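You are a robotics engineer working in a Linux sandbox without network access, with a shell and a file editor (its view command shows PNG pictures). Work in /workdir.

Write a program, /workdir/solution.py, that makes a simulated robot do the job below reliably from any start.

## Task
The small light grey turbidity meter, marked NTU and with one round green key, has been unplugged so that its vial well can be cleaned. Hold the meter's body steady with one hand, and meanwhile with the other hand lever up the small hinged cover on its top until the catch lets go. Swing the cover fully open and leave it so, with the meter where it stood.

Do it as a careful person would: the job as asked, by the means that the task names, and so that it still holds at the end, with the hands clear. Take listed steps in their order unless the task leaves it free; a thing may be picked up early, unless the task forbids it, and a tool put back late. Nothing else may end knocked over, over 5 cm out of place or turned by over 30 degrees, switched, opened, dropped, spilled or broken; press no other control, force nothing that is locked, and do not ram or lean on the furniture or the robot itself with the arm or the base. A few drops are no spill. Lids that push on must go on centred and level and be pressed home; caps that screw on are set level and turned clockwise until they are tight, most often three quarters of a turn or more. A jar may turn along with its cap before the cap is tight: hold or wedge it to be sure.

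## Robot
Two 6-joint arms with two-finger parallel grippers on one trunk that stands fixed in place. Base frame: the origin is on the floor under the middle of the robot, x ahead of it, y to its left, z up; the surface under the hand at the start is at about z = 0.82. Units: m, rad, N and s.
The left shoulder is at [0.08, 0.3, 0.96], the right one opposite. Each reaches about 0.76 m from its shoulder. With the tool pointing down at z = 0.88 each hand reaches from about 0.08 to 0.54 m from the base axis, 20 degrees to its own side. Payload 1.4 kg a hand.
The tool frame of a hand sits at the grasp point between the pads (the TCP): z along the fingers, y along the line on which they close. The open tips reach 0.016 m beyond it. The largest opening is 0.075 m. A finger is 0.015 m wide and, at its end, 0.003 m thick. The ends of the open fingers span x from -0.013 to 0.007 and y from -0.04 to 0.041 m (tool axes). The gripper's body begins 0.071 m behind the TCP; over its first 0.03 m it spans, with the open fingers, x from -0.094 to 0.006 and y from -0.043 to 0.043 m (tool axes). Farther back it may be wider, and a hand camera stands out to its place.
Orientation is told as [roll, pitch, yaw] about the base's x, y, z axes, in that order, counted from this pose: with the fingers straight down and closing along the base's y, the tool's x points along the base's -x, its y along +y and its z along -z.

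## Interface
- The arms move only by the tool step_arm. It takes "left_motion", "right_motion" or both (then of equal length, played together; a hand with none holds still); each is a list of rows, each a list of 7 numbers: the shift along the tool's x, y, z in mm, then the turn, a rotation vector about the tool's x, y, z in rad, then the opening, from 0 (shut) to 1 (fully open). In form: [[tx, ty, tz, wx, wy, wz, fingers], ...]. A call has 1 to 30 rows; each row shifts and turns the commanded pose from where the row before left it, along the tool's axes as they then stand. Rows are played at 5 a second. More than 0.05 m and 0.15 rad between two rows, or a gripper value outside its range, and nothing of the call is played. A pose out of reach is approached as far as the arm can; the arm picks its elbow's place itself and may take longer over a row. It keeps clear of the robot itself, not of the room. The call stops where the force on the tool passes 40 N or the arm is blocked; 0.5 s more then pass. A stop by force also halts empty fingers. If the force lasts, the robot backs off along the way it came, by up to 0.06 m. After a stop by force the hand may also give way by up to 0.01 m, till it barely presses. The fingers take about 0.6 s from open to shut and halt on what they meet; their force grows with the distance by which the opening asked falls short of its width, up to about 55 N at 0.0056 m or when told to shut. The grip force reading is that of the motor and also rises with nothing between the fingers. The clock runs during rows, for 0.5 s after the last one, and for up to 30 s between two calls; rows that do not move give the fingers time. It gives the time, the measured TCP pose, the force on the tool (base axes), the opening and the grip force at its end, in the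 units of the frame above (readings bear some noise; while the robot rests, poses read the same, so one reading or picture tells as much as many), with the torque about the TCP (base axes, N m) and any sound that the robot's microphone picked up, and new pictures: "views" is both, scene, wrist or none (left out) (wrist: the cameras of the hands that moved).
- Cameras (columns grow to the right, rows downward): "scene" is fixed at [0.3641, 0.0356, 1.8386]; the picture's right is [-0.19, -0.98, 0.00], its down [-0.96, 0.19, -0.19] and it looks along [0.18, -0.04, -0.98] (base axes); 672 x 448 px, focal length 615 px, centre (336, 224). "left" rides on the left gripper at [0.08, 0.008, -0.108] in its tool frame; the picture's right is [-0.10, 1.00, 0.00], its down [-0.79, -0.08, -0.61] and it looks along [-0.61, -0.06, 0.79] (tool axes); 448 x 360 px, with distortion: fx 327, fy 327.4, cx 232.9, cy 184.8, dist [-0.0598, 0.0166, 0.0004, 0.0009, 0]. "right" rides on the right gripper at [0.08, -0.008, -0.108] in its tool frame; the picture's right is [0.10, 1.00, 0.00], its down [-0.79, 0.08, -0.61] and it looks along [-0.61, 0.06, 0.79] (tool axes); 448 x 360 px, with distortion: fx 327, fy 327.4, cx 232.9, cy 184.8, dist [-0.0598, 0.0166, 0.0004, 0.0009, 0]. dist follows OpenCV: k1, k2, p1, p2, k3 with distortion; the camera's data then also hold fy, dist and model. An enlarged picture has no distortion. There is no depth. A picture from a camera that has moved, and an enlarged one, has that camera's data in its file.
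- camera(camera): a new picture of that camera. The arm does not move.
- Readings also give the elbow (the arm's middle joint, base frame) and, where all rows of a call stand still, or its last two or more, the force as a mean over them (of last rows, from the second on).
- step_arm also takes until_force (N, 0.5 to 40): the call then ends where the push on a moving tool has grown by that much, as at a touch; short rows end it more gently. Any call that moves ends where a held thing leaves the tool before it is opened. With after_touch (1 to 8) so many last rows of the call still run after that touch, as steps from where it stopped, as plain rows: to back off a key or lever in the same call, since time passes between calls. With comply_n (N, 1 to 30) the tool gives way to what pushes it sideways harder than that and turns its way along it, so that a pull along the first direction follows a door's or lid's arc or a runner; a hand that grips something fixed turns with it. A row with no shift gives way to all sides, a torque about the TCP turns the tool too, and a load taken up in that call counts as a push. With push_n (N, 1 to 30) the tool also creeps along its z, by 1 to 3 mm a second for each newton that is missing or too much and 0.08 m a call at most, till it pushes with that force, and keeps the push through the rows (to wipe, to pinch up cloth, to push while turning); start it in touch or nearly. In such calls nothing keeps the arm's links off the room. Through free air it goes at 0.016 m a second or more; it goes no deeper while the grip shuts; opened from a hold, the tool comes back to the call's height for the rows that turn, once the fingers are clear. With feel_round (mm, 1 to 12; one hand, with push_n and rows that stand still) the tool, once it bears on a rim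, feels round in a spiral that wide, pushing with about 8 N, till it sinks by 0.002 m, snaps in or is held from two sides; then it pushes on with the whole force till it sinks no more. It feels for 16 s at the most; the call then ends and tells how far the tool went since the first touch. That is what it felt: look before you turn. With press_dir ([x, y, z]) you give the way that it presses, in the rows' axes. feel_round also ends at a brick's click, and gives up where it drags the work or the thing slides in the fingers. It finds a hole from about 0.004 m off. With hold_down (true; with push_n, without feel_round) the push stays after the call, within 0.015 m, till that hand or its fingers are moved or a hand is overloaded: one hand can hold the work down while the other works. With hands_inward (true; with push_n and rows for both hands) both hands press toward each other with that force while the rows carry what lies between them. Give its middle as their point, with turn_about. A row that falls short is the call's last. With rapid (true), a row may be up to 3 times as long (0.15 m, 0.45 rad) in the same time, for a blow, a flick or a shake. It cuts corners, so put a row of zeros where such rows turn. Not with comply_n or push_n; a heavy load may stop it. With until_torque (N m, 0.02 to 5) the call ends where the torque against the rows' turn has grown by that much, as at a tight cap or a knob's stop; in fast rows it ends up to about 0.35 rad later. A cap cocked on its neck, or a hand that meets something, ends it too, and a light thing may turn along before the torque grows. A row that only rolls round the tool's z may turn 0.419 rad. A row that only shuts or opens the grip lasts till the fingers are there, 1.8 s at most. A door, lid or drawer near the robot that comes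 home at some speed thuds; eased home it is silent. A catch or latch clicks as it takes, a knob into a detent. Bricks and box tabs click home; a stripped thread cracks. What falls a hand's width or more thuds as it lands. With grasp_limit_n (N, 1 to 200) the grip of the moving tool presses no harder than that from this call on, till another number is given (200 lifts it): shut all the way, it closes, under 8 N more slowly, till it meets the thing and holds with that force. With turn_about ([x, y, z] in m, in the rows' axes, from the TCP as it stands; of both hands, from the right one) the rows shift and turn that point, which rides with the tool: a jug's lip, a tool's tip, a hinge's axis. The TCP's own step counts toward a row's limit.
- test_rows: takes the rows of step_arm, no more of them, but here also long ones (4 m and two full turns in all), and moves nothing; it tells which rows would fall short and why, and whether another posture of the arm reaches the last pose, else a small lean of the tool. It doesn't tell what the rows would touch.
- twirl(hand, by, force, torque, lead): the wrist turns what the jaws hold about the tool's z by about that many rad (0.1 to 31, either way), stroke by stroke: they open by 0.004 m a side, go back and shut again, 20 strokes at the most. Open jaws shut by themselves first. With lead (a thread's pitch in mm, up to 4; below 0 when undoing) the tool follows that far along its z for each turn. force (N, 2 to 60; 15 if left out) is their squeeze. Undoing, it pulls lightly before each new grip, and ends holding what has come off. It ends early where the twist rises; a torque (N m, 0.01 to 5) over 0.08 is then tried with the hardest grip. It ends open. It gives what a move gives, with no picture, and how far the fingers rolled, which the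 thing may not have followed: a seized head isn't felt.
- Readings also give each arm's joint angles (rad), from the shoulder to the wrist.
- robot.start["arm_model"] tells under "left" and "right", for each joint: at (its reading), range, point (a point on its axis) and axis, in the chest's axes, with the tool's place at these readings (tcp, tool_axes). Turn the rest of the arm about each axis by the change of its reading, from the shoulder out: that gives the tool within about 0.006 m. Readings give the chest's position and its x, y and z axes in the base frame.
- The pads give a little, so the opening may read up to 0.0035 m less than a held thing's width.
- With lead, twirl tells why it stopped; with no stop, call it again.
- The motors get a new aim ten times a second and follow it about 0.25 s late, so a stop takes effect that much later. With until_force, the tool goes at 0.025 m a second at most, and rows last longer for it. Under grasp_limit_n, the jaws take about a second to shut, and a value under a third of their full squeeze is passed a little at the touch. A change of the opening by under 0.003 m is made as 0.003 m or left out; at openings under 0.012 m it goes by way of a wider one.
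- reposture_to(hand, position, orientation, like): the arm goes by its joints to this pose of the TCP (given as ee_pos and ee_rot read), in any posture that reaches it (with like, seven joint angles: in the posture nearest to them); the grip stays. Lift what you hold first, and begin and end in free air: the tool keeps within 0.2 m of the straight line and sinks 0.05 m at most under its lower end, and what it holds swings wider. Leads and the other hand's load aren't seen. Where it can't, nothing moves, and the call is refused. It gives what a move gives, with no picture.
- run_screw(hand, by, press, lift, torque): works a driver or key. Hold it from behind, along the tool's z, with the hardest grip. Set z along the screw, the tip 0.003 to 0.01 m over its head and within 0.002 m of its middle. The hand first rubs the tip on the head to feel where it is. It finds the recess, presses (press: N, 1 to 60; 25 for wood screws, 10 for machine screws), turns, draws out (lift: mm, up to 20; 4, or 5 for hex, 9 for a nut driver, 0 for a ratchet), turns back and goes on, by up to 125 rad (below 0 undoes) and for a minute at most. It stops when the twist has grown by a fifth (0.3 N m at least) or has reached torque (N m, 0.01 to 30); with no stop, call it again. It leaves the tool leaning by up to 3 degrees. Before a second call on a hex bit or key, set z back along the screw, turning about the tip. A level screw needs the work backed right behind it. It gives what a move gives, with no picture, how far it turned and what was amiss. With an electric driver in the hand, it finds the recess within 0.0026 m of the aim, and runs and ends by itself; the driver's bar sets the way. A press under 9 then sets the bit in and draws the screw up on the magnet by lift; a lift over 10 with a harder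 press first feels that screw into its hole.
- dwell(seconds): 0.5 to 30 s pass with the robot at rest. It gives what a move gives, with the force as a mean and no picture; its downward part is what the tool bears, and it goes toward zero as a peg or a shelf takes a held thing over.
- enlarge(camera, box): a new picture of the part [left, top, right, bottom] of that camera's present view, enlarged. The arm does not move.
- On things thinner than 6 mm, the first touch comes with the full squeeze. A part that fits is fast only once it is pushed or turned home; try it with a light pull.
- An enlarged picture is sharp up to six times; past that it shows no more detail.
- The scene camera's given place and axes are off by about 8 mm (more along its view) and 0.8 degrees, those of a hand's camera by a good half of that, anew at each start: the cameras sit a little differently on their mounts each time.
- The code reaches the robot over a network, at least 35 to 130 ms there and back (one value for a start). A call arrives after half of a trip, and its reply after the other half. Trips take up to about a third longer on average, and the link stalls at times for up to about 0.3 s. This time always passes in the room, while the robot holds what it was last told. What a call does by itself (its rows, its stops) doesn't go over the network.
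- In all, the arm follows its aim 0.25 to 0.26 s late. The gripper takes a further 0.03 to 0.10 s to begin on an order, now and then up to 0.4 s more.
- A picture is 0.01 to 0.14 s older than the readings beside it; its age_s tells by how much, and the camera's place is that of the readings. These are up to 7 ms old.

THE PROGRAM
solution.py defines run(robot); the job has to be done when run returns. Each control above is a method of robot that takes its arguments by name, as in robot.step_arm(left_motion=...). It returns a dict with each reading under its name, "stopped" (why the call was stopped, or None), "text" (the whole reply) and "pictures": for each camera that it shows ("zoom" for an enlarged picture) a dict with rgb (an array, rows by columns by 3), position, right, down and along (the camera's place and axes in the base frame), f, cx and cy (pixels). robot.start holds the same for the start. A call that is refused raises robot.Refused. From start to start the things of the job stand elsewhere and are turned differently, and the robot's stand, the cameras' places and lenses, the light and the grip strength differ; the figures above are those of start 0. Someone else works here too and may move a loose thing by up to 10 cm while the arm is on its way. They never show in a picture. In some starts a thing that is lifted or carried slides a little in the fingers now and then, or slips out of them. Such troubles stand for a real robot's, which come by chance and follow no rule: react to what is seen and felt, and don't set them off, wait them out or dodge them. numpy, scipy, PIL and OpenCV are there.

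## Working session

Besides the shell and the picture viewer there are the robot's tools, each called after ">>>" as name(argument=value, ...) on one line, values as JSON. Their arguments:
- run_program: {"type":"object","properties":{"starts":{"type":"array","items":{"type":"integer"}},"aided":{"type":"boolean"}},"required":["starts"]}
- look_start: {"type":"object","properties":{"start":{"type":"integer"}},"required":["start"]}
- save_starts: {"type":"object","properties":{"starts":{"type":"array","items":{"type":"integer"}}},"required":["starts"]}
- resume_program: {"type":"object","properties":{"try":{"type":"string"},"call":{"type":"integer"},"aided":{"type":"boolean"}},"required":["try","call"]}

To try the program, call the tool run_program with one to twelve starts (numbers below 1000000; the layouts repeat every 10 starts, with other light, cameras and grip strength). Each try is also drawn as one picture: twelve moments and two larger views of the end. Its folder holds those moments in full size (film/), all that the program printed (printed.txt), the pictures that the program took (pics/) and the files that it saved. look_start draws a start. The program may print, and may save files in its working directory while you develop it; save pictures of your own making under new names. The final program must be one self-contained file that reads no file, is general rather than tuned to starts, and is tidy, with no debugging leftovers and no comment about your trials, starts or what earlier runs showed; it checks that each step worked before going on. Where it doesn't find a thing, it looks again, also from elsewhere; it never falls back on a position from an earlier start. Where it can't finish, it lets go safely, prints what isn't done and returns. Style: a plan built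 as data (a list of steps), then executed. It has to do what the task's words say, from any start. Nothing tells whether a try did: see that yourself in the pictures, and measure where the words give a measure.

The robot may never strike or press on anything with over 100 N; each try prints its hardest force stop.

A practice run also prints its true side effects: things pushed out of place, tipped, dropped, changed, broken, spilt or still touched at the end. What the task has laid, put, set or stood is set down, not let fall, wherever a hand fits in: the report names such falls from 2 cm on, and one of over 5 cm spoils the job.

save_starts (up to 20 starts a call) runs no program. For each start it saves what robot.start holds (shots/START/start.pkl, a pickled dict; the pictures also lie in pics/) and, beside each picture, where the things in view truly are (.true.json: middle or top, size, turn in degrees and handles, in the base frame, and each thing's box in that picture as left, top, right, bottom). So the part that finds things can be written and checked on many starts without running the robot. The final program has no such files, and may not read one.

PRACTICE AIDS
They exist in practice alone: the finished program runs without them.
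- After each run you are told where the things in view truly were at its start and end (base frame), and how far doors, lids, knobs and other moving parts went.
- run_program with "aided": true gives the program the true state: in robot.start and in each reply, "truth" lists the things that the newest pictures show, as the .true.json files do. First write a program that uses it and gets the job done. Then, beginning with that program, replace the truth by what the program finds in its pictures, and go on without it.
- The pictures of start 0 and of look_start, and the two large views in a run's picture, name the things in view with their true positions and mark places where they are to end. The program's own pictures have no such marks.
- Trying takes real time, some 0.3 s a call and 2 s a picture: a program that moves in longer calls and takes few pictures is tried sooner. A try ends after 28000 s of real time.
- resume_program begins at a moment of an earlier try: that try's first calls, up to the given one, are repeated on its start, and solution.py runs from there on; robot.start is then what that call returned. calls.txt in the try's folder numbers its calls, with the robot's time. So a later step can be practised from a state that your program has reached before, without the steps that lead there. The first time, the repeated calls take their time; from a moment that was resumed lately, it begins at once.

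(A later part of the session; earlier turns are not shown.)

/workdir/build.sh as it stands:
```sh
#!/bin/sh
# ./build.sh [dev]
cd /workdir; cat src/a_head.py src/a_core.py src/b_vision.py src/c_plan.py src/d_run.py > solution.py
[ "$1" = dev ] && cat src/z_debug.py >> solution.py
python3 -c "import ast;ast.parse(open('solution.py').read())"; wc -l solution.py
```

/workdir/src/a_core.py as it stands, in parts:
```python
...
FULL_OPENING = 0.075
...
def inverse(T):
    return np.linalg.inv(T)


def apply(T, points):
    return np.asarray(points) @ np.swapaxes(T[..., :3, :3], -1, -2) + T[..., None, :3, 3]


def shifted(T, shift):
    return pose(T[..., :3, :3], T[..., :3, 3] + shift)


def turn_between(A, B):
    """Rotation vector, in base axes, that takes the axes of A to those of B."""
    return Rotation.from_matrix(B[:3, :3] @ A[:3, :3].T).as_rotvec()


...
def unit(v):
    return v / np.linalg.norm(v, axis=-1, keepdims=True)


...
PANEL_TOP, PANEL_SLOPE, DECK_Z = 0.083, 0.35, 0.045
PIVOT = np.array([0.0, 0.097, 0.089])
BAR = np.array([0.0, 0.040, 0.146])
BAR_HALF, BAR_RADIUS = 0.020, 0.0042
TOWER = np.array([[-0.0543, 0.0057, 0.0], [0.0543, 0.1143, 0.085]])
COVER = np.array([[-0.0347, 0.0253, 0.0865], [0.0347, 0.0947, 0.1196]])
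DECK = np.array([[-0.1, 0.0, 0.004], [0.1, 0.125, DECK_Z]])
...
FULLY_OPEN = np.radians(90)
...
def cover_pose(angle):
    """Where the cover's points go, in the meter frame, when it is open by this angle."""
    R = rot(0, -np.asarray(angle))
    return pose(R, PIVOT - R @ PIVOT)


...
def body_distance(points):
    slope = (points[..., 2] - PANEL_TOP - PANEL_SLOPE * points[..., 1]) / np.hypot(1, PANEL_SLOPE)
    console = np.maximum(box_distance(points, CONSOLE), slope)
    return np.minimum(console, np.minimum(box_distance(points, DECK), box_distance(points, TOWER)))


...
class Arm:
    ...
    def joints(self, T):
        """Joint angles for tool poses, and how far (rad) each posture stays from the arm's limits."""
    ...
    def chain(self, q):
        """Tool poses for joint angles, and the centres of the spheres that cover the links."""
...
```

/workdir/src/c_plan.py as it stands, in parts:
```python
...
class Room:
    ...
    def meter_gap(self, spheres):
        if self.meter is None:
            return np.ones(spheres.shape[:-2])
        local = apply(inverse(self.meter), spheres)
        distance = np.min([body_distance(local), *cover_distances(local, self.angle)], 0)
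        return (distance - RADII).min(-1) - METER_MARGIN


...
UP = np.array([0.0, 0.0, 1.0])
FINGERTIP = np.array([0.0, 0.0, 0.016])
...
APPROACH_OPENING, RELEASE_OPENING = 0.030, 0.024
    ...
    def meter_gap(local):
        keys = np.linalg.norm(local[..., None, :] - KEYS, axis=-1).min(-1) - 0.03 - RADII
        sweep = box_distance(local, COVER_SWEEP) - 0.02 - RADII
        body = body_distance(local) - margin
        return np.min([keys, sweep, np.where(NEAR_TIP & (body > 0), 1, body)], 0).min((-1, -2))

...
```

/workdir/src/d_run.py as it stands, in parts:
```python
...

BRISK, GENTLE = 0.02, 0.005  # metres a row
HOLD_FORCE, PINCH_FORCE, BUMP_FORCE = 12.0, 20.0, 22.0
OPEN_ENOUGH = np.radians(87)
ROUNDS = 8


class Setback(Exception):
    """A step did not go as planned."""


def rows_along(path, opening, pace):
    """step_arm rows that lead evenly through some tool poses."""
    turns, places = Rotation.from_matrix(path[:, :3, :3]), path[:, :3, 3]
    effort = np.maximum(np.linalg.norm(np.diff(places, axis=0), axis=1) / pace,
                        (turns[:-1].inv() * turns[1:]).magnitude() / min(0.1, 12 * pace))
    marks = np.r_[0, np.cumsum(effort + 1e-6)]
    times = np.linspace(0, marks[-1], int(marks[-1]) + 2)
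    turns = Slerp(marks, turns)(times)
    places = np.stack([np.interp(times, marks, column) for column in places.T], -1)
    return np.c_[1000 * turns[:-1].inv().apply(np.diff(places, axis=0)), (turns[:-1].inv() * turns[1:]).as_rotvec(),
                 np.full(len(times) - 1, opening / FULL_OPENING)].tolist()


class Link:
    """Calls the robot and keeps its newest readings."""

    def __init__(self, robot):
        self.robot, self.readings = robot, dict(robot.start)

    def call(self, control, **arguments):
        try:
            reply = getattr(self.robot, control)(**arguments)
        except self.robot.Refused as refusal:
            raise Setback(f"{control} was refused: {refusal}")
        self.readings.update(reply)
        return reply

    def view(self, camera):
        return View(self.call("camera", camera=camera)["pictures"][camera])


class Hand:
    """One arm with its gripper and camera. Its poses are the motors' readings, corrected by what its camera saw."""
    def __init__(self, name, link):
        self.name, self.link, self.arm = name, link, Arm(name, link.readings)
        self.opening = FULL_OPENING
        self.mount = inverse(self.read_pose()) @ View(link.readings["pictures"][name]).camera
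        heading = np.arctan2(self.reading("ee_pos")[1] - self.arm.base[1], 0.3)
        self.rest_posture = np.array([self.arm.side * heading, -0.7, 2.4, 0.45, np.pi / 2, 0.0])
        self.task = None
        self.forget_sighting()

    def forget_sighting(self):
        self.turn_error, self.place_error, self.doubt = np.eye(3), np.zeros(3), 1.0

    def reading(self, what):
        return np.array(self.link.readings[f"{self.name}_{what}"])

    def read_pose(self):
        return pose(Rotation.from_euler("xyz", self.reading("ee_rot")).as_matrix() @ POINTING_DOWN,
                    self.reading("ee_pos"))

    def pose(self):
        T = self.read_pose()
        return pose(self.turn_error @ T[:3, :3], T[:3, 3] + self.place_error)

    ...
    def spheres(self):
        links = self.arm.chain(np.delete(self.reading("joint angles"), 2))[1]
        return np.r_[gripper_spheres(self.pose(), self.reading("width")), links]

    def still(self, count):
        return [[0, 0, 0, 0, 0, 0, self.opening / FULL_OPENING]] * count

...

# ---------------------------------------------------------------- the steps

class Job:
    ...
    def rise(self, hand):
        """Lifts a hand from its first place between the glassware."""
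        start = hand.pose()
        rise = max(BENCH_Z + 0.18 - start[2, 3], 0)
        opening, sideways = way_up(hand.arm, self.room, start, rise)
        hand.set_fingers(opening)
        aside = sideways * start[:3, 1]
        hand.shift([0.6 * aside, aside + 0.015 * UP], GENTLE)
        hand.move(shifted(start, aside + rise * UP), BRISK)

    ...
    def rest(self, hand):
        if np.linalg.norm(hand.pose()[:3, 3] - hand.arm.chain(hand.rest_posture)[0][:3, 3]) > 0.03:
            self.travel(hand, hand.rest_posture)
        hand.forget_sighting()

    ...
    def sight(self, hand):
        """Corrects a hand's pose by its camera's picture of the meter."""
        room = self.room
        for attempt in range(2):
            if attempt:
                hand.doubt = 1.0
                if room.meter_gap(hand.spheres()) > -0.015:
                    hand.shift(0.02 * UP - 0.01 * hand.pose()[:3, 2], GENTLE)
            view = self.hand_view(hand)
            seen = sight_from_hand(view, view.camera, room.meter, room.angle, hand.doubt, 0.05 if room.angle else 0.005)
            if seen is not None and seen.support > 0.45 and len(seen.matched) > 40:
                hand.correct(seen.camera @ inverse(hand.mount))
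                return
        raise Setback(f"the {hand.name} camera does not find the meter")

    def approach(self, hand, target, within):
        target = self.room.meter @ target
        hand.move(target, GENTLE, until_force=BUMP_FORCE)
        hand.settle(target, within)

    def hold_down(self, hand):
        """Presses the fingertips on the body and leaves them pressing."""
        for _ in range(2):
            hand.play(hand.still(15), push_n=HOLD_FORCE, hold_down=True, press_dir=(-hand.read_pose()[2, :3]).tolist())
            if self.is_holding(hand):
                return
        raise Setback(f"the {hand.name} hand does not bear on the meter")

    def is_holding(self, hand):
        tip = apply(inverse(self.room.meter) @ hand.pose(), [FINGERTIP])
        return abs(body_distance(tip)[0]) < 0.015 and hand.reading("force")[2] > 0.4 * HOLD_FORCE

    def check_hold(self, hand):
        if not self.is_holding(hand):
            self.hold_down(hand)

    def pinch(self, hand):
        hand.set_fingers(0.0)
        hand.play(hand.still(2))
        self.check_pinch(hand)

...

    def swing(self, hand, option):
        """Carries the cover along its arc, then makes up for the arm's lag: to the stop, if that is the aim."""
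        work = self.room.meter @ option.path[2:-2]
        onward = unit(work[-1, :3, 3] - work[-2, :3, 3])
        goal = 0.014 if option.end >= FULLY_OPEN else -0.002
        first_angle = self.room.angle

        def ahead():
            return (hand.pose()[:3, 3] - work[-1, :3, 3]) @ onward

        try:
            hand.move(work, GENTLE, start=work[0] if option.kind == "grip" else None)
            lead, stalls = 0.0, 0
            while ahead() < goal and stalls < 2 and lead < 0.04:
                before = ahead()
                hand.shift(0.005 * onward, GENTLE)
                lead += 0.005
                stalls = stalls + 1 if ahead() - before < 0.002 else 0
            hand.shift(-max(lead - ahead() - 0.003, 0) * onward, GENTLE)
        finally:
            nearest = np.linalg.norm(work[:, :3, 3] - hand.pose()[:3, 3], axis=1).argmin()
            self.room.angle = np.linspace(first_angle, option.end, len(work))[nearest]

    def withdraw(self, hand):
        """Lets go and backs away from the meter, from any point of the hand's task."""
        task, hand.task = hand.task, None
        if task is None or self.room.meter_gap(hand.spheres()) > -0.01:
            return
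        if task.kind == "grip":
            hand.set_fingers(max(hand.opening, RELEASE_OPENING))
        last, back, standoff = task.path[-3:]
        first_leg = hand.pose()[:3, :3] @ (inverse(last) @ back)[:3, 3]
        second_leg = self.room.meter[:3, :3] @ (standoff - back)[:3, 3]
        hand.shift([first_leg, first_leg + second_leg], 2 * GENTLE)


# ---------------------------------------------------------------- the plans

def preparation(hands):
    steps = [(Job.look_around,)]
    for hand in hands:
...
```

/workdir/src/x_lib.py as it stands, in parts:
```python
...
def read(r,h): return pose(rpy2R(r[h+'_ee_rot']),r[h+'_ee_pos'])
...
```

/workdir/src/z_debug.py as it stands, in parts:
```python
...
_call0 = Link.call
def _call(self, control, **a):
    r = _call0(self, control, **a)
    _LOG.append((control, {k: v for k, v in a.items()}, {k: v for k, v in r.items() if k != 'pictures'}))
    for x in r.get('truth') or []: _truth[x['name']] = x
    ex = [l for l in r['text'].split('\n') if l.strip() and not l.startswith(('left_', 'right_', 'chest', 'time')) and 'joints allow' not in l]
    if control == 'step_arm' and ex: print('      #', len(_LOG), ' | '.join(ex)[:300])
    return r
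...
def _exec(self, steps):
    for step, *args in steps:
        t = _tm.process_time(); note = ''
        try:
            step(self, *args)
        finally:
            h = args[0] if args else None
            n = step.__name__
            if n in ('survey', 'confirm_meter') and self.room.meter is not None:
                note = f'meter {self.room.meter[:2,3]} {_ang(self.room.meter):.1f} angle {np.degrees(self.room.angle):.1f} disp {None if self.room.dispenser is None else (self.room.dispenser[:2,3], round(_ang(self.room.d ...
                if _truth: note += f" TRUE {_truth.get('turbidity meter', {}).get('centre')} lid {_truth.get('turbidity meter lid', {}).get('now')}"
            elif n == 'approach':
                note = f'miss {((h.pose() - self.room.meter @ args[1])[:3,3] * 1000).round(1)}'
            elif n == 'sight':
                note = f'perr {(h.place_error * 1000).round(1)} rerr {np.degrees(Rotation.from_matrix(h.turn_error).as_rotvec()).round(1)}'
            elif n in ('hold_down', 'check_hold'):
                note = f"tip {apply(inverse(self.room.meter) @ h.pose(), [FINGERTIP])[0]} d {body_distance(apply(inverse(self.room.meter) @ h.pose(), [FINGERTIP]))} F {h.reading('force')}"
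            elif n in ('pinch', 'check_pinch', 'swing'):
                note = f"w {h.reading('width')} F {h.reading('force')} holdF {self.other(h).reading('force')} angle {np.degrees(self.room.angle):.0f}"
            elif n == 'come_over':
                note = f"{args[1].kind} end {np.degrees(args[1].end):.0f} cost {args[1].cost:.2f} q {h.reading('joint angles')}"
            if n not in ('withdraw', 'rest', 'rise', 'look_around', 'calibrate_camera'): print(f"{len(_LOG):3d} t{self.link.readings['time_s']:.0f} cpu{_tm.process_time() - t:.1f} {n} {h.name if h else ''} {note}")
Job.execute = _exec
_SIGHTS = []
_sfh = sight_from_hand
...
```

```bash
cd /workdir && cp -r src src_v009 && python - <<'EOF'
import re
p='src/d_run.py';s=open(p).read()
a=s.index('BRISK, GENTLE');b=s.index('class Setback')
s=s[:a]+'''BRISK, GENTLE = 0.02, 0.005  # metres a row
HOLD_FORCE, PINCH_FORCE = 9.0, 20.0
STIFFNESS = np.array([80.0, 80.0, 80.0, 10.0, 10.0, 10.0])  # of the joints, N m per rad
TRAIL = np.radians([0.2, 0.75, 0.4, 0.5, 0.3, 0.3])  # how far friction keeps each joint behind its aim
OPEN_ENOUGH = np.radians(87)
ROUNDS = 8


'''+s[b:]
a=s.index('def rows_along');b=s.index('class Link')
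s=s[:a]+'''def even_steps(path, pace):
    """Tool poses at even steps, no longer than pace, along a path."""
    turns, places = Rotation.from_matrix(path[:, :3, :3]), path[:, :3, 3]
    effort = np.maximum(np.linalg.norm(np.diff(places, axis=0), axis=1) / pace,
                        (turns[:-1].inv() * turns[1:]).magnitude() / min(0.1, 12 * pace))
    marks = np.r_[0, np.cumsum(effort + 1e-6)]
    times = np.linspace(0, marks[-1], int(marks[-1]) + 2)
    return pose(Slerp(marks, turns)(times).as_matrix(),
                np.stack([np.interp(times, marks, column) for column in places.T], -1))


'''+s[b:]
s=s.replace('''        self.task = None
        self.forget_sighting()
''','''        self.task = None
        self.slack = np.zeros(6)  # on which side of its friction each joint stands, -1 to 1
        self.anchor()
        self.forget_sighting()
''')
a=s.index('    def still(self');b=s.index('# ---------------------------------------------------------------- the steps')
s=s[:a]+'''    def miss(self, target):
        return np.linalg.norm(self.pose()[:3, 3] - target[:3, 3])

    def posture(self):
        return self.arm.joints(self.read_pose())[0]

    def anchor(self):
        """Takes the hand to be free of any load, so that later aims count from where it is."""
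        self.aim = self.arm.chain(self.posture() + TRAIL * self.slack)[0]

    def still(self, count):
        return [[0, 0, 0, 0, 0, 0, self.opening / FULL_OPENING]] * count

    def play(self, rows, **options):
        for first in range(0, len(rows), 30):
            reply = self.link.call("step_arm", **{f"{self.name}_motion": rows[first:first + 30]}, **options)
            if reply["stopped"]:
                self.anchor()
                raise Setback(f"the {self.name} hand was stopped: {reply['stopped']}")

    def steer(self, postures, pace):
        """Leads the motors' aim through some postures."""
        path = even_steps(np.r_[self.aim[None], self.arm.chain(postures)[0]], pace)
        steps, self.aim = inverse(path[:-1]) @ path[1:], path[-1]
        rows = np.c_[1000 * steps[:, :3, 3], Rotation.from_matrix(steps[:, :3, :3]).as_rotvec(),
                     np.full(len(steps), self.opening / FULL_OPENING)]
        self.play(rows.tolist() + self.still(1))

    def follow(self, path, pace):
        """Aims along a path of poses, with each joint led by as much as it trails."""
        path = even_steps(np.asarray(path), pace)
        postures = self.arm.joints(pose(self.turn_error.T @ path[:, :3, :3], path[:, :3, 3] - self.place_error))[0]
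        for posture, change in zip(postures, np.diff(postures, axis=0)):
            self.slack = np.clip(self.slack + 6 * change / TRAIL, -1, 1)
            posture += TRAIL * self.slack
        postures[-1] += TRAIL * self.slack
        self.steer(postures, pace)

    def move(self, poses, pace):
        """Moves through free air."""
        self.follow([self.pose(), *np.reshape(poses, (-1, 4, 4))], pace)
        self.anchor()

    def creep(self, target, within):
        """Goes straight to a pose in short moves, each of which makes up for the miss of the one before."""
        for waypoint in [*even_steps(np.array([self.pose(), target]), 0.012)[1:], target, target, target]:
            if self.miss(target) < within and np.linalg.norm(turn_between(self.pose(), target)) < 0.04:
                return
            self.follow([self.pose(), waypoint], GENTLE)
            if self.miss(waypoint) > 0.011:
                raise Setback(f"the {self.name} hand is held up")
            self.anchor()
        if self.miss(target) > within + 0.004:
            raise Setback(f"the {self.name} hand does not get to its place")

    def press(self, force):
        """Sets the aim so that the fingertips, staying where they are, exert this force."""
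        posture = self.posture()
        tips = apply(self.arm.chain(posture + 1e-4 * np.eye(7, 6))[0], [FINGERTIP])[:, 0]
        give = (tips[:6] - tips[6]) @ force / 1e-4 / STIFFNESS
        self.slack = np.clip(give / TRAIL, -1, 1)
        self.steer([posture + give + TRAIL * self.slack], 2 * GENTLE)

    def relax(self):
        self.press(np.zeros(3))

    def set_fingers(self, opening):
        if opening != self.opening:
            self.opening = opening
            self.play(self.still(5), grasp_limit_n=PINCH_FORCE)


'''+s[b:]
s=s.replace("self.steer([posture + give + TRAIL * self.slack], 2 * GENTLE)","self.steer(np.array([posture + give + TRAIL * self.slack]), 2 * GENTLE)")
s=s.replace('''        hand.shift([0.6 * aside, aside + 0.015 * UP], GENTLE)
''','''        hand.move(shifted(start, [0.6 * aside, aside + 0.015 * UP]), GENTLE)
''')
s=s.replace("hand.shift(0.02 * UP - 0.01 * hand.pose()[:3, 2], GENTLE)","hand.move(shifted(hand.pose(), 0.02 * UP - 0.01 * hand.pose()[:3, 2]), GENTLE)")
s=s.replace("if np.linalg.norm(hand.pose()[:3, 3] - hand.arm.chain(hand.rest_posture)[0][:3, 3]) > 0.03:","if hand.miss(hand.arm.chain(hand.rest_posture)[0]) > 0.03:")
a=s.index('    def approach(self');b=s.index('    def pinch(self')
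s=s[:a]+'''    def approach(self, hand, target, within):
        hand.creep(self.room.meter @ target, within)

    def fingertip(self, hand):
        return apply(inverse(self.room.meter) @ hand.pose(), [FINGERTIP])[0]

    def hold_down(self, hand):
        """Sets the fingertips on the body and leaves them pressing square to its face."""
        tip = self.fingertip(hand)
        inward = self.room.meter[:3, :3] @ unit(np.array([0, PANEL_SLOPE * (tip[1] < 0), -1]))
        hand.follow([hand.pose(), shifted(hand.pose(), (body_distance(tip) + 0.004) * inward)], GENTLE)
        for _ in range(4):
            before = hand.pose()
            hand.press(HOLD_FORCE * inward)
            if hand.miss(before) < 0.004:
                break
        self.check_hold(hand)

    def check_hold(self, hand):
        tip = self.fingertip(hand)
        if abs(body_distance(tip)) > 0.015 or hand.reading("force")[2] < 0.2 * HOLD_FORCE:
            raise Setback(f"the {hand.name} hand does not bear on the meter")

'''+s[b:]
a=s.index('    def swing(self');b=s.index('# ---------------------------------------------------------------- the plans')
s=s[:a]+'''    def swing(self, hand, option):
        """Carries the cover along its arc, then makes up for the arm's lag: to the stop, if that is the aim."""
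        work = self.room.meter @ option.path[2:-2]
        onward = unit(work[-1, :3, 3] - work[-2, :3, 3])
        goal = 0.014 if option.end >= FULLY_OPEN else -0.002
        first_angle = self.room.angle

        def ahead():
            return (hand.pose()[:3, 3] - work[-1, :3, 3]) @ onward

        try:
            hand.follow([hand.pose(), *work[option.kind == "grip":]], GENTLE)
            stalls = 0
            for lead in np.arange(0, 0.04, 0.005):
                before = ahead()
                if before > goal or stalls == 2:
                    break
                hand.follow(shifted(work[-1], [lead * onward, (lead + 0.005) * onward]), GENTLE)
                stalls = stalls + 1 if ahead() - before < 0.002 else 0
        finally:
            nearest = np.linalg.norm(work[:, :3, 3] - hand.pose()[:3, 3], axis=1).argmin()
            self.room.angle = np.linspace(first_angle, option.end, len(work))[nearest]

    def withdraw(self, hand):
        """Lets go and backs away from the meter, from any point of the hand's task."""
        task, hand.task = hand.task, None
        if task is None or self.room.meter_gap(hand.spheres()) > -0.01:
            return
        hand.relax()
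        start = hand.pose()
        if task.kind == "grip" and hand.opening < RELEASE_OPENING:
            hand.set_fingers(RELEASE_OPENING)
            onward = self.room.meter[:3, :3] @ cover_pose(self.room.angle)[:3, :3] @ BAR_WAY
            start = shifted(start, 0.004 * onward)
            hand.move(start, GENTLE)
        last, back, standoff = task.path[-3:]
        first_leg = start[:3, :3] @ (inverse(last) @ back)[:3, 3]
        second_leg = self.room.meter[:3, :3] @ (standoff - back)[:3, 3]
        for shift in (0.3 * first_leg, 0.6 * first_leg, first_leg, first_leg + second_leg):
            hand.move(shifted(start, shift), 2 * GENTLE)


'''+s[b:]
open(p,'w').write(s)
p='src/a_core.py';s=open(p).read()
s=s.replace("BAR_HALF, BAR_RADIUS = 0.020, 0.0042\n","BAR_HALF, BAR_RADIUS = 0.020, 0.0042\nBAR_WAY = unit(np.cross(BAR - PIVOT, [1.0, 0.0, 0.0]))  # which way the bar sets off as the cover opens\n")
open(p,'w').write(s)
p='src/z_debug.py';s=open(p).read()
s=s.replace("if n not in ('withdraw', 'rest',","if n not in ('rest',")
s=s.replace("""    r = _call0(self, control, **a)
""","""    r = _call0(self, control, **a)
""")
s=s.replace("_SIGHTS = []","""_fol = Hand.follow
def _follow(self, path, pace):
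    a = self.pose(); _fol(self, path, pace); b = self.pose(); t = np.asarray(path)[-1]
    print(f"        follow #{len(_LOG)} {self.name} want {((t - a)[:3,3] * 1000).round(1)} miss {((b - t)[:3,3] * 1000).round(1)} {np.degrees(np.linalg.norm(turn_between(b, t))):.1f}deg F {self.reading('force')}")
Hand.follow = _follow
_prs = Hand.press
def _press(self, force):
    a = self.pose(); _prs(self, force); b = self.pose()
    print(f"        press #{len(_LOG)} {self.name} {force} moved {((b - a)[:3,3] * 1000).round(1)} lead {((self.aim - self.read_pose())[:3,3] * 1000).round(1)} F {self.reading('force')}")
Hand.press = _press
_SIGHTS = []""")
open(p,'w').write(s)
EOF
python - <<'EOF'
import os; os.chdir('/workdir')
from dev import *
print(BAR_WAY, apply(cover_pose(0.01),[BAR])[0]-BAR)
EOF
./build.sh dev
```

```text
[-0.     0.707  0.707] [0.    0.001 0.001]
1388 solution.py
```

>>> run_program(starts=[9,8,0])

```text
start 9: the program ran to its end; ended at 211 s after 104 calls; force stops 0; side effects: none; picture: runs/011_start9/film.png
truly, at the start (base frame, m): turbidity meter middle [0.613, 0.035, 0.862], turned -131.0 degrees; turbidity meter lid middle [0.656, -0.002, 0.933], turned to -0.0 degrees (shut 0.0, open 90.0); cuvette middle [0.38, 0.297, 0.849], turned -113.0 degrees; cuvette middle [0.38, 0.323, 0.849], turned -84.0 degrees; extraction flask middle [0.36, -0.31, 0.873], turned -90.0 degrees; cuvette middle [0.38, 0.27, 0.849], turned -113.0 degrees; cuvette rack middle [0.38, 0.27, 0.831], turned -90.0 degrees; cuvette middle [0.38, 0.244, 0.849], turned -89.0 degrees; bottle-top dispenser middle [0.586, -0.21, 0.97], turned -90.0 degrees; turbidity meter power key middle [0.57, 0.127, 0.874], slid to -0.0 (shut 0.0, open 0.002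); spectrophotometer wavelength dial middle [0.568, 0.475, 0.953], turned to 0.0 degrees (shut 0.0, open 270.0); turbidity meter read key middle [0.517, 0.067, 0.874], slid to -0.0 (shut 0.0, open 0.002); spectrophotometer power key middle [0.647, 0.45, 0.97], slid to -0.0 (shut 0.0, open 0.002); spectrophotometer read key middle [0.572, 0.56, 0.944], slid to -0.0 (shut 0.0, open 0.002); bench centrifuge middle [0.656, -0.55, 0.93], turned -90.0 degrees; bottle-top dispenser plunger middle [0.62, -0.21, 1.165], slid to -0.0 (shut 0.0, open 0.035)
truly, at the end (base frame, m): turbidity meter middle [0.613, 0.035, 0.862], turned -131.0 degrees; turbidity meter lid middle [0.704, -0.045, 0.949], turned to 90.0 degrees (shut 0.0, open 90.0); extraction flask middle [0.36, -0.31, 0.873], turned -90.0 degrees; cuvette middle [0.38, 0.297, 0.849], turned -113.0 degrees; cuvette middle [0.38, 0.323, 0.849], turned -84.0 degrees; cuvette middle [0.38, 0.27, 0.849], turned -113.0 degrees; cuvette middle [0.38, 0.244, 0.849], turned -89.0 degrees; cuvette rack middle [0.38, 0.27, 0.831], turned -90.0 degrees; bottle-top dispenser volume dial middle [0.62, -0.248, 1.063], turned to 90.0 degrees (shut 0.0, open 180.0); spectrophotometer wavelength dial middle [0.568, 0.475, 0.953], turned to 0.0 degrees (shut 0.0, open 270.0); bottle-top dispenser middle [0.586, -0.21, 0.97], turned -90.0 degrees; turbidity meter power key middle [0.57, 0.127, 0.874], slid to -0.0 (shut 0.0, open 0.002); turbidity meter read key middle [0.517, 0.067, 0.874], slid to -0.0 (shut 0.0, open 0.002); bottle-top dispenser plunger middle [0.62, -0.21, 1.165], slid to -0.0 (shut 0.0, open 0.035); spectrophotometer power key middle [0.647, 0.45, 0.97], slid to -0.0 (shut 0.0, open 0.002); spectrophotometer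 read key middle [0.572, 0.56, 0.944], slid to -0.0 (shut 0.0, open 0.002)
truly, parts that move: turbidity meter lid turns from 0 (shut) to 90 (open) degrees: -0 at the start, -0 to 90 on the way, 90 at the end; turbidity meter power key slides from 0 (shut) to 2 (open) mm: -0 at the start, -0 to -0 on the way, -0 at the end; spectrophotometer wavelength dial turns from 0 (shut) to 270 (open) degrees: 0 at the start, 0 to 0 on the way, 0 at the end; turbidity meter read key slides from 0 (shut) to 2 (open) mm: -0 at the start, -0 to -0 on the way, -0 at the end; spectrophotometer power key slides from 0 (shut) to 2 (open) mm: -0 at the start, -0 to -0 on the way, -0 at the end; spectrophotometer read key slides from 0 (shut) to 2 (open) mm: -0 at the start, -0 to -0 on the way, -0 at the end; bottle-top dispenser plunger slides from 0 (shut) to 35 (open) mm: -0 at the start, -0 to -0 on the way, -0 at the end; bottle-top dispenser volume dial turns from 0 (shut) to 180 (open) degrees: 90 at the start, 90 to 90 on the way, 90 at the end
The cover is fully open and the hands are clear.

start 8: the program ran to its end; ended at 136 s after 70 calls; force stops 0; side effects: none; picture: runs/011_start8/film.png
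truly, at the start (base frame, m): turbidity meter middle [0.618, 0.143, 0.862], turned 146.0 degrees; turbidity meter lid middle [0.586, 0.096, 0.933], turned to -0.0 degrees (shut 0.0, open 90.0); cuvette middle [0.38, 0.294, 0.849], turned -89.0 degrees; cuvette middle [0.38, 0.32, 0.849], turned -113.0 degrees; extraction flask middle [0.36, -0.26, 0.873], turned -90.0 degrees; cuvette rack middle [0.38, 0.32, 0.831], turned -90.0 degrees; cuvette middle [0.38, 0.347, 0.849], turned -113.0 degrees; cuvette middle [0.38, 0.373, 0.849], turned -84.0 degrees; bottle-top dispenser middle [0.586, -0.16, 0.97], turned -90.0 degrees; turbidity meter read key middle [0.637, 0.242, 0.874], slid to -0.0 (shut 0.0, open 0.002); bottle-top dispenser volume dial middle [0.62, -0.198, 1.063], turned to 90.0 degrees (shut 0.0, open 180.0); spectrophotometer wavelength dial middle [0.568, 0.525, 0.953], turned to 0.0 degrees (shut 0.0, open 270.0); turbidity meter power key middle [0.703, 0.198, 0.874], slid to -0.0 (shut 0.0, open 0.002); spectrophotometer power key middle [0.647, 0.5, 0.97], slid to -0.0 (shut 0.0, open 0.002); spectrophotometer read key middle [0.572, 0.61, 0.944], slid to -0.0 (shut 0.0, open 0.002); bottle-top dispenser plunger middle [0.62, -0.16, 1.165], slid to -0.0 (shut 0.0, open 0.035)
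truly, at the end (base frame, m): turbidity meter middle [0.617, 0.142, 0.862], turned 146.0 degrees; turbidity meter lid middle [0.549, 0.042, 0.949], turned to 90.0 degrees (shut 0.0, open 90.0); cuvette middle [0.38, 0.294, 0.849], turned -89.0 degrees; cuvette middle [0.38, 0.32, 0.849], turned -113.0 degrees; cuvette middle [0.38, 0.347, 0.849], turned -113.0 degrees; cuvette middle [0.38, 0.373, 0.849], turned -84.0 degrees; cuvette rack middle [0.38, 0.32, 0.831], turned -90.0 degrees; bottle-top dispenser volume dial middle [0.62, -0.198, 1.063], turned to 90.0 degrees (shut 0.0, open 180.0); bottle-top dispenser middle [0.586, -0.16, 0.97], turned -90.0 degrees; spectrophotometer wavelength dial middle [0.568, 0.525, 0.953], turned to 0.0 degrees (shut 0.0, open 270.0); bottle-top dispenser plunger middle [0.62, -0.16, 1.165], slid to -0.0 (shut 0.0, open 0.035); turbidity meter read key middle [0.637, 0.241, 0.874], slid to -0.0 (shut 0.0, open 0.002); spectrophotometer power key middle [0.647, 0.5, 0.97], slid to -0.0 (shut 0.0, open 0.002); spectrophotometer read key middle [0.572, 0.61, 0.944], slid to -0.0 (shut 0.0, open 0.002); turbidity meter power key middle [0.703, 0.196, 0.874], slid to -0.0 (shut 0.0, open 0.002); bench centrifuge middle [0.656, -0.5, 0.93], turned -90.0 degrees
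truly, parts that move: turbidity meter lid turns from 0 (shut) to 90 (open) degrees: -0 at the start, -0 to 90 on the way, 90 at the end; turbidity meter read key slides from 0 (shut) to 2 (open) mm: -0 at the start, -0 to -0 on the way, -0 at the end; bottle-top dispenser volume dial turns from 0 (shut) to 180 (open) degrees: 90 at the start, 90 to 90 on the way, 90 at the end; spectrophotometer wavelength dial turns from 0 (shut) to 270 (open) degrees: 0 at the start, 0 to 0 on the way, 0 at the end; turbidity meter power key slides from 0 (shut) to 2 (open) mm: -0 at the start, -0 to -0 on the way, -0 at the end; spectrophotometer power key slides from 0 (shut) to 2 (open) mm: -0 at the start, -0 to -0 on the way, -0 at the end; spectrophotometer read key slides from 0 (shut) to 2 (open) mm: -0 at the start, -0 to -0 on the way, -0 at the end; bottle-top dispenser plunger slides from 0 (shut) to 35 (open) mm: -0 at the start, -0 to -0 on the way, -0 at the end
The cover is fully open and the hands are clear.

start 0: the program ran to its end; ended at 131 s after 69 calls; force stops 0; side effects: none; picture: runs/011_start0/film.png
truly, at the start (base frame, m): turbidity meter middle [0.599, -0.018, 0.862], turned -10.0 degrees; turbidity meter lid middle [0.609, 0.038, 0.933], turned to -0.0 degrees (shut 0.0, open 90.0); cuvette middle [0.33, 0.273, 0.849], turned -84.0 degrees; cuvette middle [0.33, 0.247, 0.849], turned -113.0 degrees; cuvette middle [0.33, 0.22, 0.849], turned -113.0 degrees; extraction flask middle [0.31, -0.36, 0.873], turned -90.0 degrees; cuvette rack middle [0.33, 0.22, 0.831], turned -90.0 degrees; cuvette middle [0.33, 0.194, 0.849], turned -89.0 degrees; bottle-top dispenser middle [0.536, -0.26, 0.97], turned -90.0 degrees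; spectrophotometer wavelength dial middle [0.518, 0.425, 0.953], turned to 0.0 degrees (shut 0.0, open 270.0); spectrophotometer power key middle [0.597, 0.4, 0.97], slid to -0.0 (shut 0.0, open 0.002); bottle-top dispenser volume dial middle [0.57, -0.298, 1.063], turned to 90.0 degrees (shut 0.0, open 180.0); turbidity meter power key middle [0.543, -0.102, 0.874], slid to -0.0 (shut 0.0, open 0.002); spectrophotometer read key middle [0.522, 0.51, 0.944], slid to -0.0 (shut 0.0, open 0.002); turbidity meter read key middle [0.622, -0.116, 0.874], slid to -0.0 (shut 0.0, open 0.002); bottle-top dispenser plunger middle [0.57, -0.26, 1.165], slid to -0.0 (shut 0.0, open 0.035)
truly, at the end (base frame, m): turbidity meter middle [0.599, -0.018, 0.862], turned -10.0 degrees; turbidity meter lid middle [0.621, 0.101, 0.949], turned to 90.0 degrees (shut 0.0, open 90.0); cuvette middle [0.33, 0.273, 0.849], turned -84.0 degrees; cuvette middle [0.33, 0.247, 0.849], turned -113.0 degrees; extraction flask middle [0.31, -0.36, 0.873], turned -90.0 degrees; cuvette middle [0.33, 0.22, 0.849], turned -113.0 degrees; cuvette middle [0.33, 0.194, 0.849], turned -89.0 degrees; cuvette rack middle [0.33, 0.22, 0.831], turned -90.0 degrees; spectrophotometer wavelength dial middle [0.518, 0.425, 0.953], turned to 0.0 degrees (shut 0.0, open 270.0); bottle-top dispenser volume dial middle [0.57, -0.298, 1.063], turned to 90.0 degrees (shut 0.0, open 180.0); bottle-top dispenser middle [0.536, -0.26, 0.97], turned -90.0 degrees; bottle-top dispenser plunger middle [0.57, -0.26, 1.165], slid to -0.0 (shut 0.0, open 0.035); spectrophotometer power key middle [0.597, 0.4, 0.97], slid to -0.0 (shut 0.0, open 0.002); spectrophotometer read key middle [0.522, 0.51, 0.944], slid to -0.0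 (shut 0.0, open 0.002); turbidity meter power key middle [0.543, -0.102, 0.874], slid to -0.0 (shut 0.0, open 0.002); turbidity meter read key middle [0.622, -0.116, 0.874], slid to -0.0 (shut 0.0, open 0.002)
truly, parts that move: turbidity meter lid turns from 0 (shut) to 90 (open) degrees: -0 at the start, -0 to 90 on the way, 90 at the end; spectrophotometer wavelength dial turns from 0 (shut) to 270 (open) degrees: 0 at the start, 0 to 0 on the way, 0 at the end; spectrophotometer power key slides from 0 (shut) to 2 (open) mm: -0 at the start, -0 to -0 on the way, -0 at the end; bottle-top dispenser volume dial turns from 0 (shut) to 180 (open) degrees: 90 at the start, 90 to 90 on the way, 90 at the end; turbidity meter power key slides from 0 (shut) to 2 (open) mm: -0 at the start, -0 to -0 on the way, -0 at the end; spectrophotometer read key slides from 0 (shut) to 2 (open) mm: -0 at the start, -0 to -0 on the way, -0 at the end; turbidity meter read key slides from 0 (shut) to 2 (open) mm: -0 at the start, -0 to -0 on the way, -0 at the end; bottle-top dispenser plunger slides from 0 (shut) to 35 (open) mm: -0 at the start, -0 to -0 on the way, -0 at the end
The cover is fully open and the hands are clear.
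```

```bash
cd /workdir && cat runs/011_start9/debug.txt | cut -c1-170 | grep -v "^      sight\|search\|mount\|way_up"
```

```text
        follow #2 left want [ 0.  0. 15.] miss [-1.4 -0.1 -0.1] 0.5deg F [ 0.3 -0.2 -1.8]
        follow #3 left want [ 1.4  0.1 98.2] miss [-1.  -0.8 -0.5] 0.2deg F [-5.4  0.7 -2.8]
        follow #4 left want [-60.8   0.7  22. ] miss [1.  0.1 3. ] 1.1deg F [0.6 0.7 2.1]
        follow #7 right want [ 0.  0. 15.] miss [-0.4 -0.4  0.5] 0.5deg F [ 0.7  0.  -1.3]
        follow #8 right want [ 0.4  0.4 98.8] miss [-2.   0.4 -4. ] 0.3deg F [-2.  -0.9 -1.8]
        follow #9 right want [-58.5  -0.2  25.5] miss [ 1.5 -0.5  6.4] 1.4deg F [1.6 0.2 2.8]
 11 t22 cpu0.0 withdraw left 
 11 t22 cpu0.0 withdraw right 
      cover #13 n 649 sup 0.89 cover sup 0.72 angle 0.2
 13 t22 cpu4.0 survey  meter [0.608 0.029] -132.2 angle 0.0 disp (array([ 0.615, -0.221]), 180)
        follow #15 right want [131.3 331.4 -48.4] miss [-2.  -0.2 -7.7] 0.7deg F [-0.8 -3.   0.2]
 15 t40 cpu0.0 come_over right hold end 0 cost 1.14 q [ 0.829  0.384  0.     1.709  0.211  1.798 -1.196]
 16 t40 cpu1.3 confirm_meter  meter [0.608 0.029] -132.2 angle 0.0 disp (array([ 0.615, -0.221]), 180)
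 17 t40 cpu0.8 sight right perr [-10.2  -8.3   3.7] rerr [ 0.1 -0.4 -1.7]
        follow #18 right want [  2.4   1.7 -10.2] miss [-0.  -0.2  0.4] 0.1deg F [-0.2  1.6  2.3]
        follow #19 right want [  2.5   1.9 -10.6] miss [-0.2  0.5 -1.6] 0.6deg F [-0.5 -0.8  2.3]
        follow #20 right want [ 2.6  1.2 -8.6] miss [0.8 1.4 1. ] 0.2deg F [-0.1  0.1  2.6]
        follow #21 right want [  1.6   0.3 -11.2] miss [-1.1 -0.2 -0.8] 0.3deg F [-0.1 -1.5  1.4]
        follow #22 right want [ 3.6  1.9 -9.4] miss [-0.9 -0.2 -1. ] 0.4deg F [-3.9 -3.3  0. ]
 22 t50 cpu0.0 approach right miss [-0.9 -0.2 -1. ]
 23 t50 cpu1.2 confirm_meter  meter [0.608 0.029] -132.2 angle 0.0 disp (array([ 0.615, -0.221]), 180)
 24 t50 cpu0.4 sight right perr [-11.7  -6.7   2.5] rerr [ 0.1 -0.6 -1.5]
        follow #25 right want [  0.8  -0.4 -10.3] miss [0.5 1.5 1.9] 0.5deg F [ 0.1 -0.3  2. ]
        follow #26 right want [  0.3  -2.  -12.1] miss [ 0.3 -1.  -0.4] 0.4deg F [-0.8 -0.5  2.4]
        follow #27 right want [ 0.4  0.6 -9.9] miss [ 0.3 -0.1  0.5] 0.2deg F [0.1 0.5 2.6]
 27 t56 cpu0.0 approach right miss [ 0.3 -0.1  0.5]
        follow #28 right want [  3.8  -3.5 -14.8] miss [2.4 5.8 9.8] 2.2deg F [-0.3  0.9  3.6]
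        press #29 right [ 2.204 -1.996 -8.495] moved [ 0.  -2.2 -2.5] lead [-29.1 -47.5 -71.8] F [-3.3  3.   9.4]
 29 t60 cpu0.0 hold_down right tip [ 0.075 -0.095  0.053] d [0.004] F [-3.3  3.   9.4]
        follow #31 left want [ 265.7 -283.4    1.4] miss [ 0.4  2.4 -6.2] 0.7deg F [-4.9  3.3 -1.6]
 31 t69 cpu0.0 come_over left grip end 35 cost 6.19 q [0.38  0.674 0.    1.096 0.503 1.47  1.349]
 32 t69 cpu0.8 sight left perr [ 0.1 -1.4 -9.2] rerr [-0.9  4.7  3.5]
        follow #33 left want [  3.1  -2.4 -10.5] miss [ 1.1 -0.9  2.6] 0.2deg F [ 3.8 -0.5  1.3]
        follow #34 left want [  2.   -1.5 -13.1] miss [ 0.8  1.  -1.9] 0.1deg F [ 4.6 -2.6  1.7]
 34 t73 cpu0.0 approach left miss [ 0.8  1.  -1.9]
 35 t73 cpu0.4 sight left perr [ -0.9  -4.  -10.1] rerr [-1.1  4.9  3.1]
        follow #36 left want [0.3 1.6 2.8] miss [-0.8  0.1 -4.1] 0.6deg F [ 1.  -1.4 -1.5]
        follow #37 left want [ 0.8 -0.1  4.1] miss [0.9 0.3 1.5] 0.4deg F [ 2.9 -0.7 -0.9]
 37 t76 cpu0.0 approach left miss [0.9 0.3 1.5]
        follow #38 left want [ 6.4 -3.9 -6.8] miss [-1.2 -1.6  2.6] 0.5deg F [-7.3  3.3 -1. ]
        follow #39 left want [ 7.7 -2.2 -9.4] miss [ 0.4  1.7 -0.7] 0.5deg F [-6.5  2.5 -1.7]
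        follow #40 left want [ 6.  -5.6 -6.1] miss [ 0.1 -1.8  0.6] 0.4deg F [-6.8  3.2 -0.1]
 40 t82 cpu0.0 approach left miss [ 0.1 -1.8  0.6]
 41 t82 cpu0.4 sight left perr [-0.  -1.8 -9.6] rerr [-1.2  4.8  3.4]
 41 t82 cpu0.0 approach left miss [1.  0.4 1.2]
 41 t82 cpu0.0 check_hold right tip [ 0.075 -0.095  0.053] d [0.003] F [-4.   3.3  9.8]
 43 t86 cpu0.0 pinch left w 0.0086 F [-2.4  0.8  0.6] holdF [-2.8  3.2 10.2] angle 0
        follow #44 left want [ 29.5 -28.3  18.9] miss [-1.1  2.3 -0.7] 1.2deg F [-8.9  5.  -1.5]
        follow #45 left want [ 4.8 -5.6  1.8] miss [-2.1  3.8 -1.2] 1.3deg F [-8.7  4.2 -0.3]
 45 t90 cpu0.0 swing left w 0.0086 F [-8.7  4.2 -0.3] holdF [-3.   3.3  9.7] angle 35
 45 t90 cpu0.0 check_pinch left w 0.0086 F [-8.7  4.2 -0.3] holdF [-3.   3.3  9.7] angle 35
        press #46 left [0. 0. 0.] moved [1.2 1.2 0.9] lead [-1.2 -1.2 -0.9] F [-0.8  1.2  1.1]
        follow #48 left want [ 4.3 -2.9  2.3] miss [-0.5 -0.1  2.6] 0.5deg F [ 1.4 -1.   0.9]
        follow #49 left want [-6.   3.9  2.3] miss [-0.3  0.6 -8.9] 0.9deg F [ 8.8 -3.9  1.2]
        follow #50 left want [-6.2  3.2 13.8] miss [ 1.  -1.4  0.8] 0.3deg F [ 7.7 -2.7  0.9]
        follow #51 left want [-9.7  6.6  5.7] miss [-1.2  0.3  2.2] 0.4deg F [ 7.  -3.6  0.7]
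        follow #52 left want [-6.   3.9 33.2] miss [-0.2  0.2 -1.6] 0.1deg F [ 0.3 -0.7 -2.1]
 52 t100 cpu0.0 withdraw left 
        follow #53 left want [-301.5  312.3  -21.2] miss [-2.8  1.6  2.6] 0.3deg F [ 2.3 -1.2  2.8]
        press #54 right [0. 0. 0.] moved [0.2 2.5 3.5] lead [-0.2 -2.5 -3.5] F [ 1.6  2.  -0.3]
        follow #55 right want [-0.4 -0.3  9.9] miss [-0.3  0.4 -0.2] 0.5deg F [-0.2 -0.3 -2.2]
        follow #56 right want [-0.2 -0.7 10.1] miss [-0.2 -0.2 -0.8] 0.4deg F [ 0.5 -0.6 -2.2]
        follow #57 right want [-0.4 -0.3 13.9] miss [ 0.6 -0.8  0.1] 0.2deg F [-0.6  0.4 -2.1]
        follow #58 right want [-0.6  0.8 54.9] miss [-1.5 -0.2  1.1] 0.1deg F [-0.3 -0.2 -2.6]
 58 t115 cpu0.0 withdraw right 
        follow #59 right want [-135.8 -332.6   45.8] miss [-1.   1.4  4.4] 0.6deg F [1.8 0.9 0.7]
      cover #61 n 652 sup 0.86 cover sup 0.67 angle 32.5
 61 t120 cpu4.1 survey  meter [0.608 0.035] -132.1 angle 32.5 disp (array([ 0.613, -0.222]), 175)
        follow #63 left want [ 275.3 -182.2  -34.9] miss [ 1.8 -2.2  1.1] 0.3deg F [-7.6  0.8 -3. ]
 63 t134 cpu0.0 come_over left hold end 33 cost 0.46 q [ 0.195  0.747  0.     0.922  0.693  1.127 -0.058]
 64 t134 cpu1.1 confirm_meter  meter [0.608 0.035] -132.1 angle 32.5 disp (array([ 0.613, -0.222]), 175)
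 65 t134 cpu1.0 sight left perr [-5.3  1.3 -7.3] rerr [-0.4  5.5  3.7]
        follow #66 left want [ 0.7  0.2 -9.7] miss [ 1.   0.3 -0.8] 0.2deg F [ 6.8 -1.2  1.1]
        follow #67 left want [-0.3 -0.2 -9. ] miss [-0.2  0.9  0.6] 0.3deg F [ 7.1 -1.1  2.1]
        follow #68 left want [  0.9  -0.7 -10.3] miss [ 0.9 -0.5  1.3] 0.5deg F [ 6.2 -1.8  1.4]
        follow #69 left want [ -0.2   0.7 -11.1] miss [-1.1 -0.1 -0.8] 0.6deg F [ 5.8 -0.7  0.6]
        follow #70 left want [ 1.8  0.3 -8.9] miss [-0.6  0.3 -0.8] 0.1deg F [ 5.1 -1.8 -0.1]
 70 t144 cpu0.0 approach left miss [-0.6  0.3 -0.8]
 71 t144 cpu1.9 confirm_meter  meter [0.608 0.035] -132.1 angle 32.5 disp (array([ 0.613, -0.222]), 175)
 72 t144 cpu0.5 sight left perr [-7.6 -0.  -9.6] rerr [-0.7  6.   3.2]
        follow #73 left want [  1.    0.3 -10. ] miss [ 0.6 -0.7  3.1] 0.4deg F [0.9 0.8 2.4]
        follow #74 left want [  0.4   1.1 -13.1] miss [ 0.3 -0.8 -1.3] 0.6deg F [ 0.  -0.4  2.5]
        follow #75 left want [ 0.6  1.1 -8.6] miss [-0.6 -0.2 -0.7] 0.4deg F [0.9 0.8 2.1]
 75 t152 cpu0.0 approach left miss [-0.6 -0.2 -0.7]
        follow #76 left want [  3.6  -3.3 -14. ] miss [-2.6  1.4  7. ] 0.1deg F [-4.4  2.   3.7]
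        press #77 left [ 2.206 -1.993 -8.495] moved [-0.6  0.3 -2.7] lead [-32.3   5.4 -64.3] F [-2.7  1.3  9.7]
 77 t156 cpu0.0 hold_down left tip [-0.065 -0.044  0.069] d [0.001] F [-2.7  1.3  9.7]
        follow #78 right want [242.6 343.7 -35.6] miss [ 1.5 -1.9 -7.9] 0.6deg F [-5.7 -3.3  0.4]
 78 t161 cpu0.1 come_over right push end 90 cost 0.97 q [0.593 0.686 0.    1.297 0.148 1.861 1.222]
 79 t161 cpu1.3 sight right perr [-7.  -1.   1.3] rerr [ 0.1  0.3 -2.1]
        follow #80 right want [ 4.1 -2.1 -8.7] miss [1.2 0.4 0.8] 0.4deg F [-0.8  0.1  2.6]
        follow #81 right want [ 2.8 -2.5 -9.4] miss [0.5 0.2 1.6] 0.2deg F [-0.2  0.3  2.6]
        follow #82 right want [  3.6  -2.3 -10.3] miss [-0.8  0.2  0.6] 0.1deg F [-0.9 -0.1  1.7]
        follow #83 right want [ 4.8 -2.3 -9.3] miss [-0.6 -0.5 -2.8] 0.2deg F [-1.8  0.1  0.5]
        follow #84 right want [ 4.7 -1.6 -5.8] miss [1.  0.7 1.9] 0.6deg F [-1.6 -1.3  1.8]
 84 t170 cpu0.0 approach right miss [1.  0.7 1.9]
 85 t170 cpu0.4 sight right perr [-8.8  1.1  1. ] rerr [ 0.2  0.2 -1.8]
 85 t170 cpu0.0 check_hold left tip [-0.065 -0.044  0.069] d [0.001] F [-2.9  2.2  8.9]
        follow #86 right want [ 58.2 -54.6  33.5] miss [ 0.8  3.3 10.7] 1.4deg F [-6.6 -2.9 -1.1]
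        follow #87 right want [  2.9  -6.6 -10. ] miss [-0.3  3.2  9.1] 1.2deg F [-6.8 -1.9 -0.2]
        follow #88 right want [ 3.9 -6.6 -8.4] miss [-0.4  3.6  8.5] 1.2deg F [-7.6 -2.5  0.2]
        follow #89 right want [ 4.1 -6.9 -7.9] miss [-3.8  6.4  8. ] 1.3deg F [-7.6 -2.   0.3]
        follow #90 right want [ 7.5 -9.7 -7.3] miss [-7.3  9.2  7.5] 1.8deg F [-9.8 -2.5  0.5]
 90 t179 cpu0.0 swing right w 0.0 F [-9.8 -2.5  0.5] holdF [-3.2  1.8  9.3] angle 90
        press #91 right [0. 0. 0.] moved [-0.6  1.9  0.2] lead [ 0.6 -1.9 -0.2] F [5.1 2.7 1. ]
        follow #92 right want [-4.1  3.5  0.1] miss [ 0.3 -0.9 -1.8] 0.2deg F [7.6 3.1 0.8]
        follow #93 right want [-4.5  4.4  1.8] miss [-0.1  0.3 -1.6] 0.3deg F [ 6.8  3.2 -0.3]
        follow #94 right want [-5.4  4.3  1.7] miss [ 0.1  0.3 -0.1] 0.3deg F [6.6 3.  1. ]
        follow #95 right want [-14.9  13.1  50.1] miss [-1.   0.3 -0.1] 0.2deg F [ 0.1 -1.8 -1.8]
 95 t186 cpu0.0 withdraw right 
        follow #96 right want [-301.9 -309.1  -10.6] miss [-1.5 -1.9  4.2] 0.6deg F [0.5 2.  2.1]
        press #97 left [0. 0. 0.] moved [0.3 0.7 3.6] lead [-0.3 -0.7 -3.6] F [-5.   1.6  0.3]
        follow #98 left want [0.  0.  9.9] miss [-1.3  0.3 -3.8] 0.6deg F [ 0.2 -0.2 -3.2]
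        follow #99 left want [ 1.4 -0.3 13.7] miss [-0.5  0.4  0.2] 0.2deg F [-6.6  1.2 -3.3]
        follow #100 left want [ 0.5 -0.4 13. ] miss [ 0.  -0.5  1.2] 0.5deg F [ 0.5 -0.1 -1.9]
        follow #101 left want [-0.   0.5 53.8] miss [0.3 0.1 2.1] 0.5deg F [-8.   0.1 -2. ]
101 t201 cpu0.0 withdraw left 
        follow #102 left want [-273.   179.1   28.7] miss [-0.4  0.3  2.9] 0.3deg F [ 0.9 -1.2  1.7]
      cover #104 n 644 sup 0.81 cover sup 0.49 angle 90.4
104 t206 cpu5.1 survey  meter [0.609 0.028] -132.1 angle 90.0 disp (array([ 0.615, -0.222]), 180)
The cover is fully open and the hands are clear.
```

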